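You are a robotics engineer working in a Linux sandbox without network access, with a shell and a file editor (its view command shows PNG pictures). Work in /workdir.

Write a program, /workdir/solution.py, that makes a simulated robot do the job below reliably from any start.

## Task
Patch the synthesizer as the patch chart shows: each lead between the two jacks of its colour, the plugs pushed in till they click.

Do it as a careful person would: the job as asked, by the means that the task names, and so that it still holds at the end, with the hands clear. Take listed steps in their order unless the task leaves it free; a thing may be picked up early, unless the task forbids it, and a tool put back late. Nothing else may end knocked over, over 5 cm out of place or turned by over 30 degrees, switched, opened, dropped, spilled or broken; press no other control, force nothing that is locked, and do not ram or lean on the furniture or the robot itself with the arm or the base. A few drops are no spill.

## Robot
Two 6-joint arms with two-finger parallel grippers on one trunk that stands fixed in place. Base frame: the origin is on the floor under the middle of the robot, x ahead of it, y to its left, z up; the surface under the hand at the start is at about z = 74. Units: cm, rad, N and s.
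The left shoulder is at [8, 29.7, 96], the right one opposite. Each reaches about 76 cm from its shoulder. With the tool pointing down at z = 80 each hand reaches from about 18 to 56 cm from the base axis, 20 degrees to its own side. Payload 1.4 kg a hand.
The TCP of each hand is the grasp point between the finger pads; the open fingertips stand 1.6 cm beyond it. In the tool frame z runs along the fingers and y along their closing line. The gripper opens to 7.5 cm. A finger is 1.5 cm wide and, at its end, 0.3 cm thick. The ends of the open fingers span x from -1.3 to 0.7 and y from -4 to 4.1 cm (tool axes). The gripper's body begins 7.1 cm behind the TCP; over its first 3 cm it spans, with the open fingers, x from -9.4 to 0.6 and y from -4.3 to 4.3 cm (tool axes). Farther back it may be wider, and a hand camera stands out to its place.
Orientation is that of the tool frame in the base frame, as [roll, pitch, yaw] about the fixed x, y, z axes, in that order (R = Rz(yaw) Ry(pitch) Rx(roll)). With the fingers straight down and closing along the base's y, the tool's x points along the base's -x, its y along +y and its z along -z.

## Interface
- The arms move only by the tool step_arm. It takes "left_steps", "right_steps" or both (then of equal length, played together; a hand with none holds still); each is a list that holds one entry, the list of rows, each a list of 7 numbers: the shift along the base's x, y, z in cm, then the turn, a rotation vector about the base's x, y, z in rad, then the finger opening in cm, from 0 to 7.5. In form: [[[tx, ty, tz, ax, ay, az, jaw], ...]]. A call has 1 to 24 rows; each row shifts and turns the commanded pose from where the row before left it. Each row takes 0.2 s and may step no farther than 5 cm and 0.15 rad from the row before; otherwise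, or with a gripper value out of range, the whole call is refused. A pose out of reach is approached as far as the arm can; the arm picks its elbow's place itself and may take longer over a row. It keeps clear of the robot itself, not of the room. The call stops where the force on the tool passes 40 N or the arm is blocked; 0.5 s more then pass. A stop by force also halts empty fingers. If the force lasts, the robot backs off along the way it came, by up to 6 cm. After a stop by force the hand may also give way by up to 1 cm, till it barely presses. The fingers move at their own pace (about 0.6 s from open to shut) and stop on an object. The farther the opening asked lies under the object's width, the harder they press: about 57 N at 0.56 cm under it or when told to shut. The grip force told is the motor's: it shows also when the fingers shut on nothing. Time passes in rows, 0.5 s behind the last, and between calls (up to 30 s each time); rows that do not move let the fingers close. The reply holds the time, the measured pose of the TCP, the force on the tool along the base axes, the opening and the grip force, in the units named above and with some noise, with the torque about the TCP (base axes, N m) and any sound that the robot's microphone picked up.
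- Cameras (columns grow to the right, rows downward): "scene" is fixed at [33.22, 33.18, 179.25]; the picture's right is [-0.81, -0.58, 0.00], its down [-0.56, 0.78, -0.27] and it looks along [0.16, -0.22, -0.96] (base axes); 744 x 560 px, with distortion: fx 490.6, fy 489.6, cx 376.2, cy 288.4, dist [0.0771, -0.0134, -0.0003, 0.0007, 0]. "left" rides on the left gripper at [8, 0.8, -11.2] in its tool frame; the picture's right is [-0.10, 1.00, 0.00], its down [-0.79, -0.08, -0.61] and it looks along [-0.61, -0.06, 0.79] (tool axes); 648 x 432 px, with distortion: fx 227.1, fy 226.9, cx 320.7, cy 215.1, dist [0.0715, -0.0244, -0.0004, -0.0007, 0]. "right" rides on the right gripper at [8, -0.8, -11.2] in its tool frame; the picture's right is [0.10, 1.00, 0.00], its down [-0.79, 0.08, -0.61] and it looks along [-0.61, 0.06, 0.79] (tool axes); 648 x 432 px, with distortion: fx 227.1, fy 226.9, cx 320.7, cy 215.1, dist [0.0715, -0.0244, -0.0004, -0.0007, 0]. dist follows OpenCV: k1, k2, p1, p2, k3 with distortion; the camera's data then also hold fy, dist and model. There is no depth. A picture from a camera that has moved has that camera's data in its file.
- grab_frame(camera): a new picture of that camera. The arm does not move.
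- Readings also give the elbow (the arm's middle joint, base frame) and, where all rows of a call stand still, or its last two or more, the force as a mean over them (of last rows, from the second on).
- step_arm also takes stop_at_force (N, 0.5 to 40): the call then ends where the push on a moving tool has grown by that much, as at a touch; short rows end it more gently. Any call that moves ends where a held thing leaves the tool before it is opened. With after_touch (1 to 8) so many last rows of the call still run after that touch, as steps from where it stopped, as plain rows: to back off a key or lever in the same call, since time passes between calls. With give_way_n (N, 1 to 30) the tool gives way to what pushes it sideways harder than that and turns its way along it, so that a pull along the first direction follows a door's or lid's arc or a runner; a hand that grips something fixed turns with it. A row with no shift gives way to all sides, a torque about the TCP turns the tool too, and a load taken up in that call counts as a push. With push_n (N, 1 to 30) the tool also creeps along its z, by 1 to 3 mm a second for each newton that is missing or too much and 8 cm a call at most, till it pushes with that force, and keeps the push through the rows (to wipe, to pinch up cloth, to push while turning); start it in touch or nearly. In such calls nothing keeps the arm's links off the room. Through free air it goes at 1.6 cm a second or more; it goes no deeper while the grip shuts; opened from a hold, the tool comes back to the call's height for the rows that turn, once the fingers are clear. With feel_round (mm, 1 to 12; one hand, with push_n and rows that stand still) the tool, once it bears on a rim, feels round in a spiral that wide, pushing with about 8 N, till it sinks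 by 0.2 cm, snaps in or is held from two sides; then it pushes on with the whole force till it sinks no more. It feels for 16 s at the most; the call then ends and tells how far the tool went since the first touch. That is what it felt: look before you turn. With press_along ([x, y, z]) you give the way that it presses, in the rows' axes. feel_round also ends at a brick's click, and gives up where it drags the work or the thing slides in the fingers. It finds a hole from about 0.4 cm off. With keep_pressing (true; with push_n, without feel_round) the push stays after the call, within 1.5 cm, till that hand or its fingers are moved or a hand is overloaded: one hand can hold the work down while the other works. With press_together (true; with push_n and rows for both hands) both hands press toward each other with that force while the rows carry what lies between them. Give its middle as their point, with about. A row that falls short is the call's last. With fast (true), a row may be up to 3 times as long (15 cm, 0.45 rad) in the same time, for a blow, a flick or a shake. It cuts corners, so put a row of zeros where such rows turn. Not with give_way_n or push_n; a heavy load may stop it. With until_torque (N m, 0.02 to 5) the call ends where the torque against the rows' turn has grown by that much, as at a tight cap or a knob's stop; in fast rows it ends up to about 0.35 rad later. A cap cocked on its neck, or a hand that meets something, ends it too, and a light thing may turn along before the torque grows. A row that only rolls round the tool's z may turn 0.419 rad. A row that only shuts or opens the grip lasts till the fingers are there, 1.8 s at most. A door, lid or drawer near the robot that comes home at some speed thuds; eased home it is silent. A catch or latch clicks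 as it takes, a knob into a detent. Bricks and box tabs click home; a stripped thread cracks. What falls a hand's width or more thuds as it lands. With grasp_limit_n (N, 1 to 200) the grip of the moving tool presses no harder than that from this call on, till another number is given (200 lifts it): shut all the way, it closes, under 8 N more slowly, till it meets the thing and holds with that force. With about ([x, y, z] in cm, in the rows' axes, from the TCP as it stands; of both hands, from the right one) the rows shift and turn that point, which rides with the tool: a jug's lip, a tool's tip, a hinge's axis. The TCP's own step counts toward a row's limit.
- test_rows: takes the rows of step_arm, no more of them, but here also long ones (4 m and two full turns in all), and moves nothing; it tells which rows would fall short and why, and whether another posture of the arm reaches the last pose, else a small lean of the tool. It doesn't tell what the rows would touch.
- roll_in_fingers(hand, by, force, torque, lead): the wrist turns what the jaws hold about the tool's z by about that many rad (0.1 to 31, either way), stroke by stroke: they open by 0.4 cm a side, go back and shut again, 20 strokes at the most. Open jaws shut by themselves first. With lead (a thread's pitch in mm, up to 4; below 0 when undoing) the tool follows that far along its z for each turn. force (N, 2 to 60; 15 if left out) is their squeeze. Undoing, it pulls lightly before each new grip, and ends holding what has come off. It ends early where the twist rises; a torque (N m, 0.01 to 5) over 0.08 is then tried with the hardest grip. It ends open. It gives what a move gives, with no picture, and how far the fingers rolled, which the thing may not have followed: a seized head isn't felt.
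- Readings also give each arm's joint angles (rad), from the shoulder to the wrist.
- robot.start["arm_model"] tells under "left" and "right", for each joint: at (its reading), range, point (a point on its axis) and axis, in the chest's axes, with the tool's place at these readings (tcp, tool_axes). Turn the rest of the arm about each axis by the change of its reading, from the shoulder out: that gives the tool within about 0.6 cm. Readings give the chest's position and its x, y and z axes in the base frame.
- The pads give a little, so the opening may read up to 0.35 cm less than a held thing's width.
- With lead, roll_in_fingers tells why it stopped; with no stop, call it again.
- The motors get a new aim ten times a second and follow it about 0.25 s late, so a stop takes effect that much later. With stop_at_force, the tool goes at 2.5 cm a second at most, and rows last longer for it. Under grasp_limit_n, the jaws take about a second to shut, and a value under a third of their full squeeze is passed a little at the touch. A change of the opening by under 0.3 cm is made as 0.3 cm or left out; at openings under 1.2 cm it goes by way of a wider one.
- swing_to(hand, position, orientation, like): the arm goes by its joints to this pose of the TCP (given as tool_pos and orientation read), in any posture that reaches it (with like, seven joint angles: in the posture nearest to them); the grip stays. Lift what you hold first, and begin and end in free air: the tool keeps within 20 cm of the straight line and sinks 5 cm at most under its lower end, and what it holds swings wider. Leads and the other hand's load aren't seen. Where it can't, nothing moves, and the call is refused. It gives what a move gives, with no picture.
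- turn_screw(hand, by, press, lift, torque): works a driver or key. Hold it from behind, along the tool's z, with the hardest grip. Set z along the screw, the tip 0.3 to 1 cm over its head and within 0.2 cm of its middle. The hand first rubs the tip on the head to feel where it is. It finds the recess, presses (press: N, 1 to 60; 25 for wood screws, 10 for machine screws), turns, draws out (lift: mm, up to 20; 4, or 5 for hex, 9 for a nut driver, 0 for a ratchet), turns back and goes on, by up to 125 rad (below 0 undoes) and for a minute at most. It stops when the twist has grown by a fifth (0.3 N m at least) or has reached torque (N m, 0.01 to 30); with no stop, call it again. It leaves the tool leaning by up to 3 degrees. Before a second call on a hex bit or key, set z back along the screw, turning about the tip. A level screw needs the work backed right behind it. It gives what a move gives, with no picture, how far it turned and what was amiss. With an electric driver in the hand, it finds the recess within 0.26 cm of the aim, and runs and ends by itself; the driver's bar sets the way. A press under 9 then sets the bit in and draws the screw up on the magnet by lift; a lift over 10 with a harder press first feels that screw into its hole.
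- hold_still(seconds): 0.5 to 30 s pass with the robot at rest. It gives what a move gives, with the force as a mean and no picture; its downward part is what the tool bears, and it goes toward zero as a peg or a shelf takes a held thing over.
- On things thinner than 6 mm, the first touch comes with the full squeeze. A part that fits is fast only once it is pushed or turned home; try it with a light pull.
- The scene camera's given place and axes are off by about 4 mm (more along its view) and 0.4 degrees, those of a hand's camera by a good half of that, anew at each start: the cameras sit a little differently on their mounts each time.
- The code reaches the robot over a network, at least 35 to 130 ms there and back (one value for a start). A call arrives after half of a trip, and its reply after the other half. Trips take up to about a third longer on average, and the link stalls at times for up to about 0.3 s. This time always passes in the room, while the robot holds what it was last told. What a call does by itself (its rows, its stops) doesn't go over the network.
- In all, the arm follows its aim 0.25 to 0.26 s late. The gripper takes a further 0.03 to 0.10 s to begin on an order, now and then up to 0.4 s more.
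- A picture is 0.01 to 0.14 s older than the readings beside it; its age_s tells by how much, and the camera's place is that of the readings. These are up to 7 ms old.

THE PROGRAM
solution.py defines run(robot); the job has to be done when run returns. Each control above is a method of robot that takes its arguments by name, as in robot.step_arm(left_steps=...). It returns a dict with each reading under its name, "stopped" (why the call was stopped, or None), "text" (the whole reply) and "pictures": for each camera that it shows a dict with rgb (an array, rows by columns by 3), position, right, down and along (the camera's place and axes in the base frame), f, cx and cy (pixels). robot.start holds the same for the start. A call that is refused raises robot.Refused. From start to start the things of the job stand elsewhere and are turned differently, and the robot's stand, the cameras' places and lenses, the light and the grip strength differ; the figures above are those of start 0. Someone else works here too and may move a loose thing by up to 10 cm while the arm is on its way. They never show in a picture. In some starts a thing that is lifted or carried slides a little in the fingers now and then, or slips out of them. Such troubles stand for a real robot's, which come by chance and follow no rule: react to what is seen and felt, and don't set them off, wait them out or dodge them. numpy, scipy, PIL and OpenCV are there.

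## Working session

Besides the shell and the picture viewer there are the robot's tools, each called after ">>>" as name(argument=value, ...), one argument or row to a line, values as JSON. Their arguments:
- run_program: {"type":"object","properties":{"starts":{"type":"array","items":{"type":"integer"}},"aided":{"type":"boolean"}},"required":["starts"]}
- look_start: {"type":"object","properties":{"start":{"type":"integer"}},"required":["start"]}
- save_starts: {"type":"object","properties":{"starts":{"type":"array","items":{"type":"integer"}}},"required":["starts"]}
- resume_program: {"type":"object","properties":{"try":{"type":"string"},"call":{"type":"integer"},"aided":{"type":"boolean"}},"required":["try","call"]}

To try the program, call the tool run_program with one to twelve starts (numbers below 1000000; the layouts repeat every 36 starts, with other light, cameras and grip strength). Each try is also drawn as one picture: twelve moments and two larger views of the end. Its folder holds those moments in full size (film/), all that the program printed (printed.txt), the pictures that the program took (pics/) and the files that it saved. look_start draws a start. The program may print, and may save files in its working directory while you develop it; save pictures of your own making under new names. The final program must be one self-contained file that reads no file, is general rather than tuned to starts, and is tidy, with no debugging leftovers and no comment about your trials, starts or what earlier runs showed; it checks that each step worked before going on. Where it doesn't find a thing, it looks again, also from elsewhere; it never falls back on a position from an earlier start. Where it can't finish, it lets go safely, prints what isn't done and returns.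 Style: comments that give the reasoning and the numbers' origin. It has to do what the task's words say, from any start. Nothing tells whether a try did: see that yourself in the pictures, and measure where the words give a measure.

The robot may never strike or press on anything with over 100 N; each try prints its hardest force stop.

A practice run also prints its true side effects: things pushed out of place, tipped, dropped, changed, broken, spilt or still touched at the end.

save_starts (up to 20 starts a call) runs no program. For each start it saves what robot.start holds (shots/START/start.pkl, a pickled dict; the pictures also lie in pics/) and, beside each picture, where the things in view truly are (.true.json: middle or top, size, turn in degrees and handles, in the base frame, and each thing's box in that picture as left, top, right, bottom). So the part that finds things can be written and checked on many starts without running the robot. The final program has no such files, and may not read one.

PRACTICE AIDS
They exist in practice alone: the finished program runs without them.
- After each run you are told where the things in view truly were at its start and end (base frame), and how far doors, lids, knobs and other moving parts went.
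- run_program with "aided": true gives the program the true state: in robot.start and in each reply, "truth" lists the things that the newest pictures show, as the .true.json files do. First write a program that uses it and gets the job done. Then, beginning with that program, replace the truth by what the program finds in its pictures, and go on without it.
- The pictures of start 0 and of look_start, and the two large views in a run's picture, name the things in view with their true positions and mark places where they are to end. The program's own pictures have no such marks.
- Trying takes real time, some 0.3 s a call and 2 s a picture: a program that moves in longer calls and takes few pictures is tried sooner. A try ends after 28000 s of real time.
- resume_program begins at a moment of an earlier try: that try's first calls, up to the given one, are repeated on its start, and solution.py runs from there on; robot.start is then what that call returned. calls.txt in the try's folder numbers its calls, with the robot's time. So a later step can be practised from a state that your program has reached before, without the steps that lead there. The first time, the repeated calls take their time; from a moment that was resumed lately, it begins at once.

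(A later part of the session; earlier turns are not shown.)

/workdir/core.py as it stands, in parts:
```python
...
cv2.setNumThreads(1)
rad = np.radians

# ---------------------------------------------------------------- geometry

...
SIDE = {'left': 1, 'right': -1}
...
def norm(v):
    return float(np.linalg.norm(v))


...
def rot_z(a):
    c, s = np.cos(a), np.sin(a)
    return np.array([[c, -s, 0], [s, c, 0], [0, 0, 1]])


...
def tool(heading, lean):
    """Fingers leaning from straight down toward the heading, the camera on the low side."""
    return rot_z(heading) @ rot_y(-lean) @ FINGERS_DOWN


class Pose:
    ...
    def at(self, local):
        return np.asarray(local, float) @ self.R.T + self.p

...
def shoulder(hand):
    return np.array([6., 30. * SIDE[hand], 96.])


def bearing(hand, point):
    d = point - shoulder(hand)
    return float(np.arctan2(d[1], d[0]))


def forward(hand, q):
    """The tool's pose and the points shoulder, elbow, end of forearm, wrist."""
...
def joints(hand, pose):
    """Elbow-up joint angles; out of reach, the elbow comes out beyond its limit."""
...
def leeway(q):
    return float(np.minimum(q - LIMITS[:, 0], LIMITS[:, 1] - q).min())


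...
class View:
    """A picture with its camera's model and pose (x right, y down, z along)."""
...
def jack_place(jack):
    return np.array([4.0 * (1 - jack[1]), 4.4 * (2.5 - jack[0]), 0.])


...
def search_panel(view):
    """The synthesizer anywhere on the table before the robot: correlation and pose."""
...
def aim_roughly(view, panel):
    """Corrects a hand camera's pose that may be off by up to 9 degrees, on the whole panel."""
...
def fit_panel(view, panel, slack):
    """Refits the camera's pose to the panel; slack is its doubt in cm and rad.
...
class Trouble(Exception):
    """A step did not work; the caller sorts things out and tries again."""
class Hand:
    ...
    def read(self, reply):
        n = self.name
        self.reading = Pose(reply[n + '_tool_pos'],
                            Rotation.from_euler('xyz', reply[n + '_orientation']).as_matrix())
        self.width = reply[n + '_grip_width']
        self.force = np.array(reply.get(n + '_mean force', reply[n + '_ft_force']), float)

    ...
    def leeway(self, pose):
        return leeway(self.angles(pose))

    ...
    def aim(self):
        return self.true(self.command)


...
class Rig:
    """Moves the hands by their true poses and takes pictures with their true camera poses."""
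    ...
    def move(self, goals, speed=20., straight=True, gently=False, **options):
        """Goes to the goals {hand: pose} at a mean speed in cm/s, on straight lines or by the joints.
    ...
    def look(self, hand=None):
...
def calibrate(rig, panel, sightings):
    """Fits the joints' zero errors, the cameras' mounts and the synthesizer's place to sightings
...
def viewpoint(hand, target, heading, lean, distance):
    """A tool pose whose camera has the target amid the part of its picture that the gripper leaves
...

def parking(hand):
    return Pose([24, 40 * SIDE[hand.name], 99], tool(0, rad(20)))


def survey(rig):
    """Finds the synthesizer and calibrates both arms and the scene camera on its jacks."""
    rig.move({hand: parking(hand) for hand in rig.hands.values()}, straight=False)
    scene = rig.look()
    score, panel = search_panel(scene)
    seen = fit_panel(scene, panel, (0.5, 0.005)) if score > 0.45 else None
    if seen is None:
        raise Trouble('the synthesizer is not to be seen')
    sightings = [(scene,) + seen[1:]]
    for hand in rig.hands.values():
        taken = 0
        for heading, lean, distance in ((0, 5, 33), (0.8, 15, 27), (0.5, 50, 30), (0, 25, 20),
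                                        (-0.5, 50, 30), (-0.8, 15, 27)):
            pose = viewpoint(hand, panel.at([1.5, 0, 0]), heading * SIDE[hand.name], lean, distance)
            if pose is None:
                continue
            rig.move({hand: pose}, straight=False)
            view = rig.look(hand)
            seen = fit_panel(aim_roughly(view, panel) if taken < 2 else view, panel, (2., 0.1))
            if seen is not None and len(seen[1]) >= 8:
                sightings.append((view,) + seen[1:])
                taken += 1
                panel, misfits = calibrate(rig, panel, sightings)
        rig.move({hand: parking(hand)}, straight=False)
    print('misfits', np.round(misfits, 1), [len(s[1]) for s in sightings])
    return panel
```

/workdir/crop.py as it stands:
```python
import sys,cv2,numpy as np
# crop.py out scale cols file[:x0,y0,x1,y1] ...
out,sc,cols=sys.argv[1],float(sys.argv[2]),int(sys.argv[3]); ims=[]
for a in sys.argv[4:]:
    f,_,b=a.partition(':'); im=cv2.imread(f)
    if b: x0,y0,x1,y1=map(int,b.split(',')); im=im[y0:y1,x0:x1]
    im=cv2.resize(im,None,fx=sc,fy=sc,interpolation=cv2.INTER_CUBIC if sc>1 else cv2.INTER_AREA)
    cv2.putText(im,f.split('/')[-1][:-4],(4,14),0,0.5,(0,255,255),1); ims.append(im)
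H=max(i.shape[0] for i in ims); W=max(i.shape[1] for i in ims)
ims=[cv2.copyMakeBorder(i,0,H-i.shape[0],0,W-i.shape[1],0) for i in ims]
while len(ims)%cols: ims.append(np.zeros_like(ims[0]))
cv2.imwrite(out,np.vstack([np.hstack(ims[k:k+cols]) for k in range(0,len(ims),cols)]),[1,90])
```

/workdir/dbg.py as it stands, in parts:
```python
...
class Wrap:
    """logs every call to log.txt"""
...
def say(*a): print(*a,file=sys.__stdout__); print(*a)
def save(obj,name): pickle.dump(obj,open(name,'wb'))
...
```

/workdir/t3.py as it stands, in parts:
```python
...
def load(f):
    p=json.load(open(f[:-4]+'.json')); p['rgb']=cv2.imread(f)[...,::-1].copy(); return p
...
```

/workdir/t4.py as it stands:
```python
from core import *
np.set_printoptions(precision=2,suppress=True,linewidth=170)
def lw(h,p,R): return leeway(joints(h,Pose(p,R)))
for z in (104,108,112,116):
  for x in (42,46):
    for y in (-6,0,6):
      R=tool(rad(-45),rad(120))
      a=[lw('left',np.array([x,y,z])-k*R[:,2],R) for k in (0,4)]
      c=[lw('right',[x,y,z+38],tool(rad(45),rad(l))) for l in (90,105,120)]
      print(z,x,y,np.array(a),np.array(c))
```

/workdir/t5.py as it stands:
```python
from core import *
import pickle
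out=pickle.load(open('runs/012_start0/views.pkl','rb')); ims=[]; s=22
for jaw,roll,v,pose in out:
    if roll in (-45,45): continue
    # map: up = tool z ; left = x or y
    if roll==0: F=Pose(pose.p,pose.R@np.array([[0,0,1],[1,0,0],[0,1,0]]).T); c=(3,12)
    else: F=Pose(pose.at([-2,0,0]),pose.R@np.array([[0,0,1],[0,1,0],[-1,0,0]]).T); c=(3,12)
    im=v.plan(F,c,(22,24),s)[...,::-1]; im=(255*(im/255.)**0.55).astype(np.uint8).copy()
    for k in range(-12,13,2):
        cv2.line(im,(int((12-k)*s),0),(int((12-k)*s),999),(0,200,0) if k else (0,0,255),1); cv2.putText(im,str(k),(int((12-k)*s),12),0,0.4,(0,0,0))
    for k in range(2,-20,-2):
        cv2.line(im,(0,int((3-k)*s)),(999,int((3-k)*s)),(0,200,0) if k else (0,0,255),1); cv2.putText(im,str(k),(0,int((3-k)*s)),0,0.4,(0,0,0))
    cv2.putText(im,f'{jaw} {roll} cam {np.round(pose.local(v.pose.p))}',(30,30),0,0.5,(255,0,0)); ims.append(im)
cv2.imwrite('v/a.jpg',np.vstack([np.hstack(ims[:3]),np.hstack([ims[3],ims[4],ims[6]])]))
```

```bash
cd /workdir && cat > t8.py <<'E'
from core import *
import pickle
np.set_printoptions(precision=0,suppress=True,linewidth=190)
S=pickle.load(open('synths.pkl','rb'))
CH=dict(red=((0,0),(1,2)),yellow=((0,1),(3,0)),green=((0,2),(2,2)),blue=((1,1),(4,1)),pink=((1,0),(2,0)),purple=((2,1),(4,0)),orange=((3,1),(5,2)),white=((5,0),(4,2)))
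print(list(CH))
for k,(p,yaw) in S.items():
    P=Pose(p,rot_z(yaw)); out=[]
    for c,js in CH.items():
        r=[max(norm((P.at(jack_place(j))-shoulder(h))[:2]) for j in js) for h in SIDE]
        out.append('%2.0f/%2.0f%s'%(*r,'*' if min(r)>56 else ' '))
    print('%2d'%k,p[:2],'%3.0f'%np.degrees(yaw),*out)
E
python3 t8.py
```

```text
['red', 'yellow', 'green', 'blue', 'pink', 'purple', 'orange', 'white']
 0 [47.  0.]  -8 50/62  55/59  46/57  54/56  53/58  57/52  54/49  60/47 
 1 [ 41. -30.]  -2 63/41  74/39  66/33  75/36  70/40  77/39  77/35  81/40 
 2 [42. -1.]   0 44/57  51/54  42/51  51/51  49/54  54/48  52/45  57/44 
 3 [47. -1.]   6 48/60  56/56  47/53  56/54  53/57  59/51  57/49  62/50 
 4 [44. -5.]   6 48/55  56/51  48/48  57/49  53/52  60/47  59/45  63/46 
 5 [50.  5.]   0 50/66  55/64  46/61  54/60  53/63  57/57* 54/55  60/54 
 6 [44.  0.]   0 46/59  52/56  43/53  52/53  50/56  55/50  53/47  58/46 
 7 [38. -2.]  -2 42/53  50/50  41/48  50/47  47/50  53/44  51/41  56/39 
 8 [48. -6.]  12 50/56  59/53  51/49  61/51  56/55  63/51  62/48  66/50 
 9 [40.  6.]  -4 41/60  46/58  37/56  45/54  44/57  48/51  45/47  51/44 
10 [ 43. -14.]   0 52/49  62/45  53/42  63/43  58/46  65/42  64/39  68/41 
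11 [45.  5.]   2 44/63  50/60  41/57  50/57  48/60  53/54  50/51  56/49 
12 [ 49. -11.]   2 56/56  64/52  56/49  65/50  61/54  67/49  66/46  71/48 
13 [ 39. -16.]   6 50/43  61/40  53/37  63/38  57/41  64/38  65/35  68/38 
14 [ 47. -16.]  -2 57/52  66/49  57/45  67/46  63/50  69/46  68/43  72/45 
15 [37. -0.] -10 42/54  47/52  38/50  47/48  45/51  50/45  47/41  53/38 
16 [49. -1.]   2 51/61  58/58* 49/55  58/55  55/59  60/53  58/51  63/51 
17 [40. -5.]   2 45/52  53/49  45/46  54/46  50/49  57/43  55/41  60/41 
18 [43. -6.]   2 47/54  56/51  47/48  56/48  53/51  59/45  57/43  62/43 
19 [42. -0.]   0 44/57  51/55  43/52  51/51  49/54  54/48  52/46  57/44 
20 [ 44. -11.]  -4 52/52  60/49  51/46  60/46  57/49  63/43  61/41  66/42 
21 [ 40. -10.]   6 47/48  57/45  49/42  58/42  53/46  60/41  60/38  64/40 
22 [47. -5.]  -6 52/58  58/55  49/53  58/52  56/55  61/49  58/47  64/46 
23 [47. -2.]  -2 50/60  57/57* 48/55  56/54  54/57  59/51  57/49  62/48 
24 [42. -6.]   2 47/53  55/50  47/47  56/47  52/50  59/45  57/42  62/43 
25 [ 40. -13.]   2 50/47  59/44  51/41  61/42  56/45  63/40  62/38  66/39 
26 [46. -9.]   4 52/54  61/51  52/47  61/48  58/52  64/47  63/44  67/46 
27 [36. -0.]   6 38/53  47/50  38/47  48/47  44/49  50/44  50/41  54/40 
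28 [44.  5.]  10 42/61  50/58  41/55  50/55  47/59  53/53  51/50  56/50 
29 [49. -5.]  -2 53/59  60/56* 51/53  59/54  57/57* 62/51  60/49  65/49 
30 [45. -9.]   0 51/54  59/50  51/47  60/48  56/51  62/45  61/43  66/44 
31 [44. -1.]  -2 47/58  54/55  45/52  53/52  51/55  56/49  54/46  59/45 
32 [ 36. -10.]  -8 46/46  55/44  46/41  55/40  52/43  58/37  56/34  61/33 
33 [ 50. -14.]  -4 59/55  67/52  58/49  67/50  64/53  70/48  68/46  73/47 
34 [ 50. -16.]   0 59/54  67/50  59/47  68/48  64/52  71/48  69/45  74/48 
35 [41.  6.]   2 40/61  47/58  38/56  46/55  44/58  49/52  47/49  52/47 
```

```bash
cd /workdir && python3 t6.py; cat runs/014_start0/log.txt | grep -v '^  #' | head -30; cat runs/010_start0/solution.py; python3 crop.py v/a.jpg 1 2 runs/008_start0/pics/002_scene.png runs/008_start5/pics/002_scene.png runs/008_start13/pics/002_scene.png runs/009_start1/pics/002_scene.png
```

```text
2.6 0 15 [0.6 0.3 0.2 0.  0.1 0.1 0.1 0.1 0.1 0.2 0.2 0.4 0.8]
2.6 0 25 [0.8 0.6 0.2 0.1 0.1 0.1 0.  0.1 0.1 0.2 0.3 0.6 0.9]
2.6 0 35 [0.6 0.5 0.1 0.1 0.1 0.1 0.  0.1 0.1 0.2 0.3 0.5 0.8]
2.6 20 15 [1.1 0.9 0.8 0.7 0.6 0.6 0.7 0.8 0.9 1.  1.2 1.4 1.6]
2.6 20 25 [1.3 1.  0.8 0.7 0.6 0.6 0.6 0.7 0.8 1.  1.1 1.3 1.5]
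2.6 20 35 [1.4 1.2 1.  0.8 0.7 0.6 0.6 0.6 0.7 0.8 1.1 1.3 1.5]
2.6 30 15 [1.3 1.2 1.  0.9 0.9 0.9 1.  1.1 1.2 1.3 1.4 1.6 1.7]
2.6 30 25 [1.4 1.2 1.  1.  0.9 0.9 0.9 1.  1.  1.2 1.4 1.6 1.7]
2.6 30 35 [1.5 1.3 1.2 1.  0.9 0.9 0.8 0.9 1.  1.  1.2 1.4 1.5]
2.6 40 15 [1.4 1.3 1.2 1.2 1.2 1.2 1.2 1.2 1.4 1.5 1.6 1.7 1.8]
2.6 40 25 [1.4 1.3 1.2 1.1 1.1 1.1 1.1 1.1 1.2 1.3 1.4 1.6 1.6]
2.6 40 35 [1.5 1.3 1.3 1.2 1.1 1.  1.1 1.1 1.1 1.2 1.3 1.4 1.5]
3.4 0 15 [0.8 0.4 0.1 0.1 0.  0.1 0.  0.1 0.1 0.  0.  0.3 0.8]
3.4 0 25 [1.  0.6 0.2 0.  0.  0.1 0.  0.1 0.  0.1 0.2 0.6 1. ]
3.4 0 35 [0.6 0.5 0.1 0.  0.  0.  0.  0.1 0.1 0.1 0.2 0.5 0.9]
3.4 20 15 [1.3 0.9 0.7 0.5 0.4 0.4 0.5 0.6 0.7 0.9 1.1 1.4 1.7]
3.4 20 25 [1.4 1.1 0.8 0.6 0.4 0.4 0.4 0.5 0.6 0.8 1.  1.3 1.6]
3.4 20 35 [1.5 1.3 1.  0.6 0.5 0.4 0.4 0.4 0.5 0.7 1.  1.3 1.6]
3.4 30 15 [1.5 1.2 0.9 0.8 0.8 0.7 0.8 0.9 1.1 1.2 1.4 1.6 1.8]
3.4 30 25 [1.5 1.3 1.  0.8 0.8 0.7 0.7 0.8 0.9 1.2 1.3 1.6 1.8]
3.4 30 35 [1.6 1.4 1.2 0.9 0.8 0.7 0.7 0.7 0.8 1.  1.3 1.5 1.7]
3.4 40 15 [1.5 1.3 1.2 1.1 1.1 1.1 1.1 1.2 1.3 1.4 1.6 1.7 1.9]
3.4 40 25 [1.6 1.4 1.2 1.1 1.  1.  1.  1.  1.1 1.3 1.5 1.7 1.8]
3.4 40 35 [1.6 1.5 1.3 1.1 1.  1.  1.  1.  1.  1.1 1.3 1.5 1.7]
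hang [ 46.5 -10.5 117.5] [ 46.8 -11.1 117.5]
caught 0.42 [-3.39 -0.14  1.59] [-3.26  0.    1.62]
0.9854218208629351 0.9633565926464067 [ 0.49 -0.87  0.01] [ 0.68  0.38 -0.63]
before [ 0.54 -0.24  2.24] [0.21 0.   1.63]
taken 1.25 [ 0.49 -0.76  2.3 ]
STATE taken 46
hang [ 49.1 -13.3 113.2] [ 50.3 -10.1 113. ]
caught 0.42 [-3.59  0.04  1.85] [-3.26  0.    1.62]
STATE both 62
import sys; sys.path.insert(0,'/workdir')
from dbg import *
from core import *
def run(robot):
    robot=Wrap(robot); rig=Rig(robot); panel=precal(rig,0); L,R=rig.hands['left'],rig.hands['right']
    # pick
    g=placed(tool(rad(90),0),[-0.3,0,1.1],np.array([37.7,-23,74.7])); R.jaw=3; L.jaw=7.5
    rig.move({R:g.shifted([0,0,7]),L:Pose([30,20,108],tool(rad(-45),rad(80)))},straight=False); rig.settle(R,g.shifted([0,0,7])); rig.look(R); say(plugs(robot,'pink'))
    rig.move({R:R.aim.shifted([0,0,-7])},speed=6); rig.grip(R,0); say('w',R.width)
    rig.move({R:g.shifted([-3,0,22])},gently=True,speed=8); rig.look(R)
    S=np.array([42,-3,107.])
    top=Pose(S+[0,0,35],tool(rad(45),rad(90)))
    rig.move({R:top},gently=True,straight=False)
    RH=tool(rad(-45),rad(90))
    c=placed(RH,[0.7,0,0.6],S)
    rig.move({L:c.shifted(-10*RH[:,2])},straight=False)
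    for k in range(4):
        rig.look(L); say(robot.t,plugs(robot,'pink')); rig.wait(0.5)
    state(rig,robot,'hang',panel)
```

View /workdir/v/a.jpg

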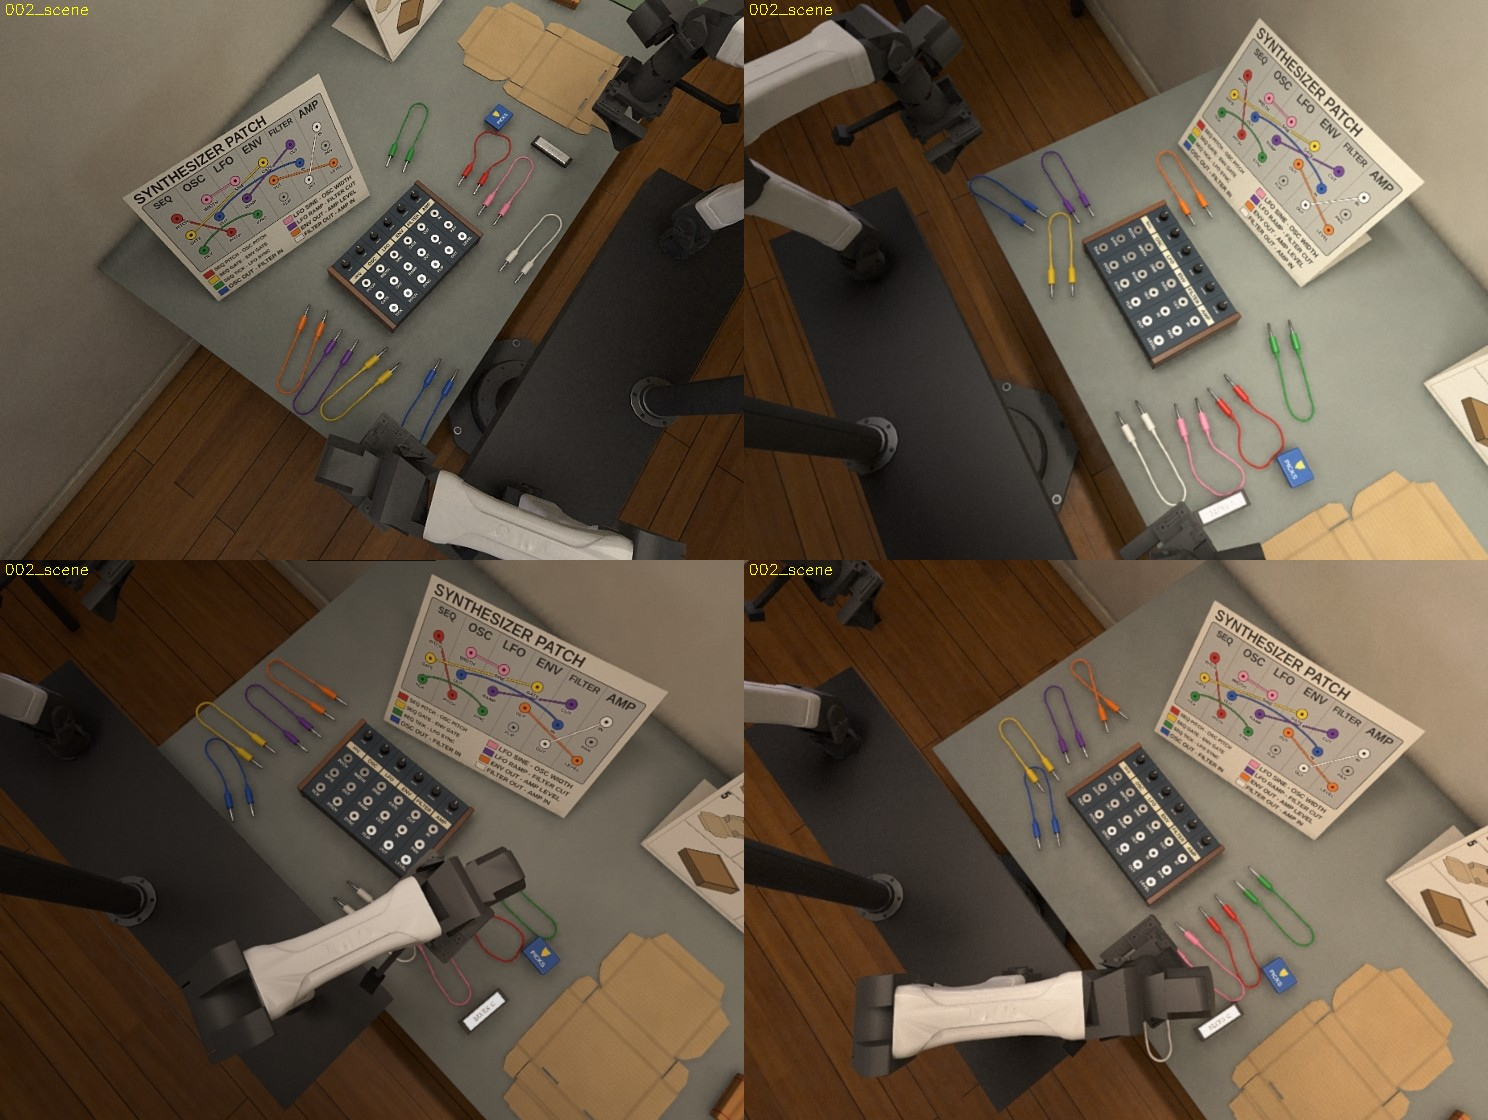

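```bash
cd /workdir && cat > t9.py <<'E'
from core import *
import pickle
np.set_printoptions(precision=0,suppress=True,linewidth=190)
def pts(h,p):
    q=joints(h,p); _,P=forward(h,q)
    return np.vstack([P[1:],p.at([[0,0,1.6],[-9.4,4,-7],[-9.4,-4,-7],[9,0,-12]])]),leeway(q)
C=np.array([pickle.load(open(f'shots/{k}/start.pkl','rb'))['pictures']['scene']['position'] for k in range(36)])
print(C.T)
for x,y,z,hd in ((24,40,99,0),(8,50,100,75),(12,48,100,60),(10,52,98,70),(4,52,100,90)):
  for h in SIDE:
    s=SIDE[h]; P,l=pts(h,Pose([x,y*s,z],tool(rad(hd*s),rad(10))))
    G=C[:,None]+(P[None]-C[:,None])*((C[:,None,2]-74)/(C[:,None,2]-P[None,:,2]))[...,None]
    print(x,y,z,h,round(l,2),'max x',G[...,0].max(0),'min |y|',(G[...,1]*s).min(0),P[:3].ravel())
E
python3 t9.py
```

```text
[[ 33.  22.  19.  18.  28.  27.  31.  16.  22.  14.  50.  28.  16.  18.  16.   7.  24.   3.  29.  13.  26.  43.   8.  27.  25. -13.  25.  22.  29.  17.   0.  24.   9.  23.  27.  23.]
 [ 33. -37. -24. -26.  -6. -26. -22. -57.  -6. -82.  74. -22. -37. -37. -27. -64.   2. -77. -21. -29. -26.  64. -33. -13. -25. -69. -23.  52.  -6.  -8. -79. -12. -72. -46. -33. -50.]
 [179. 180. 179. 177. 180. 179. 179. 154. 182. 187. 127. 177. 177. 178. 180. 155. 188. 145. 178. 178. 181. 146. 210. 182. 178. 140. 179. 167. 181. 180. 147. 179. 155. 181. 185. 163.]]
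24 40 99 left 0.29 max x [ 42. 137.  94.  45.  79.  79.  43.] min |y| [-362. -413.  -89.   13.   -7.  -28.  -26.] [  2.  28. 122.  24.  39. 123.  25.  40. 116.]
24 40 99 right 0.29 max x [ 42. 137.  94.  45.  79.  79.  43.] min |y| [-77. -48. -14.  21.  -1.  14.   3.] [  2. -28. 122.  24. -39. 123.  25. -40. 116.]
8 50 100 left 0.26 max x [54. 78. 49. 21. 28. 44. 28.] min |y| [-380. -381.  -45.   30.   31.   25.  -34.] [  5.  25. 122.   8.  50. 124.   8.  51. 117.]
8 50 100 right 0.26 max x [54. 78. 49. 21. 44. 28. 28.] min |y| [-86. -16.  11.  36.  36.  40.  -0.] [  5. -25. 122.   8. -50. 124.   8. -51. 117.]
12 48 100 left 0.25 max x [48. 95. 62. 27. 41. 56. 31.] min |y| [-363. -420.  -56.   27.   26.   14.  -37.] [  4.  24. 121.  12.  48. 124.  13.  49. 117.]
12 48 100 right 0.25 max x [48. 95. 62. 27. 56. 41. 31.] min |y| [-87. -23.   5.  32.  29.  37.  -2.] [  4. -24. 121.  12. -48. 124.  13. -49. 117.]
10 52 98 left 0.36 max x [56. 75. 50. 22. 31. 46. 27.] min |y| [-399. -168.  -17.   37.   41.   34.  -16.] [  5.  27. 122.  10.  52. 122.  10.  53. 115.]
10 52 98 right 0.36 max x [56. 75. 50. 22. 46. 31. 27.] min |y| [-83.  -2.  19.  40.  41.  46.   8.] [  5. -27. 122.  10. -52. 122.  10. -53. 115.]
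4 52 100 left 0.28 max x [58. 61. 37. 14. 15. 31. 25.] min |y| [-399. -341.  -34.   34.   35.   35.  -29.] [  6.  27. 122.   4.  52. 124.   4.  53. 117.]
4 52 100 right 0.28 max x [58. 61. 37. 14. 31. 15. 25.] min |y| [-83. -10.  16.  39.  43.  43.   3.] [  6. -27. 122.   4. -52. 124.   4. -53. 117.]
```

```bash
cd /workdir && python3 - <<'E'
s=open('src/f_calib.py').read()
i=s.index('def parking')
s=s[:i]+'''def parking(hand):
    s = SIDE[hand.name]
    return Pose([12, 50 * s, 100], tool(s * rad(60), rad(15)))


def lookout(hand, x, y, lean):
    """A pose from which the hand's camera, about 40 cm up, overlooks the table."""
    p = np.array([x, y * SIDE[hand.name], 102.])
    return Pose(p, tool(0.3 * bearing(hand.name, p), rad(lean)))


def find_synthesizer(rig):
    """Its rough pose, from the scene camera or else from the hands' cameras."""
    rig.move({hand: parking(hand) for hand in rig.hands.values()}, straight=False)
    score, panel = search_panel(rig.look())
    for hand in rig.hands.values():
        for lean in (5, 20):
            if score < 0.5:
                rig.move({hand: lookout(hand, 34, 8, lean)}, straight=False)
                score, panel = max((score, panel), search_panel(rig.look(hand)), key=lambda found: found[0])
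        if norm(hand.aim.p - parking(hand).p) > 5:
            rig.move({hand: parking(hand)}, straight=False)
    log('panel', score)
    if score < 0.35:
        raise Trouble('the synthesizer is not to be seen')
    return panel


def survey(rig):
    """Finds the synthesizer and calibrates both arms and the scene camera on its jacks."""
    panel = find_synthesizer(rig)
    scene = rig.look()
    seen = fit_panel(scene, panel, (1., 0.005))
    sightings = [(scene,) + seen[1:]] if seen and len(seen[1]) >= 8 else []
    for hand in rig.hands.values():
        taken = 0
        for heading, lean, distance in ((0, 5, 33), (0.8, 15, 27), (0.5, 50, 30), (0, 25, 20),
                                        (-0.5, 50, 30), (-0.8, 15, 27)):
            pose = viewpoint(hand, panel.at([1.5, 0, 0]), heading * SIDE[hand.name], lean, distance)
            if pose is None:
                continue
            rig.move({hand: pose}, straight=False)
            view = rig.look(hand)
            seen = fit_panel(aim_roughly(view, panel) if taken < 2 else view, panel, (2., 0.1))
            if seen is not None and len(seen[1]) >= 8:
                sightings.append((view,) + seen[1:])
                taken += 1
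                panel, misfits = calibrate(rig, panel, sightings)
        rig.move({hand: parking(hand)}, straight=False)
        if taken < 3:
            raise Trouble(f'the {hand.name} camera does not make out the jacks')
    log('misfits', np.round(misfits, 1), [len(s[1]) for s in sightings])
    if max(misfits) > 4:
        raise Trouble('the sightings of the synthesizer disagree')
    return panel
'''
open('src/f_calib.py','w').write(s)
s=open('src/a_geom.py').read()
s=s.replace("rad = np.radians\n","rad = np.radians\nlog = print\n")
open('src/a_geom.py','w').write(s)
E
./build.sh; cat >> dbg.py <<'E'
def startno(): return int(os.getcwd().split('start')[-1])
def keep(view,name):
    import cv2
    save((view.pose,{k:v for k,v in view.picture.items()},getattr(view,'reading',None),getattr(getattr(view,'hand',None),'name',None)),name+'.view')
def getview(f):
    import core
    pose,pic,reading,hand=pickle.load(open(f,'rb')); v=core.View(pic,pose); v.reading=reading; v.handname=hand; return v
E
mkdir -p data; cat > solution.py <<'E'
import sys; sys.path.insert(0,'/workdir')
from dbg import *
from core import *
def run(robot):
    k=startno(); robot=Wrap(robot); rig=Rig(robot); L,R=rig.hands['left'],rig.hands['right']; L.jaw=R.jaw=2
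    panel=survey(rig)
    save((panel,{n:(h.offsets,h.mount) for n,h in rig.hands.items()},rig.scene_pose),f'/workdir/cal{k}.pkl')
    keep(rig.look(),f'/workdir/data/{k}_scene')
    for i,(x,y,l) in enumerate(((32,24,0),(42,24,18))):
        rig.move({h:lookout(h,x,y,l) for h in (L,R)},straight=False)
        for h in (L,R): keep(rig.look(h),f'/workdir/data/{k}_{h.name}{i}')
    h=L if panel.p[1]>0 else R; o=R if h is L else L
    rig.move({o:parking(o)},straight=False)
    rig.move({h:Pose(panel.p+[-2,0,28],tool(0,rad(45)))},straight=False); keep(rig.look(h),f'/workdir/data/{k}_chart')
    say(robot.t)
E
mkdir -p old; mv cal.pkl t1.py t2.py t4.py t5.py geo.py kin.py vis.py dev.py old/; cp cal0.pkl old/
```

```text
(no output)
```

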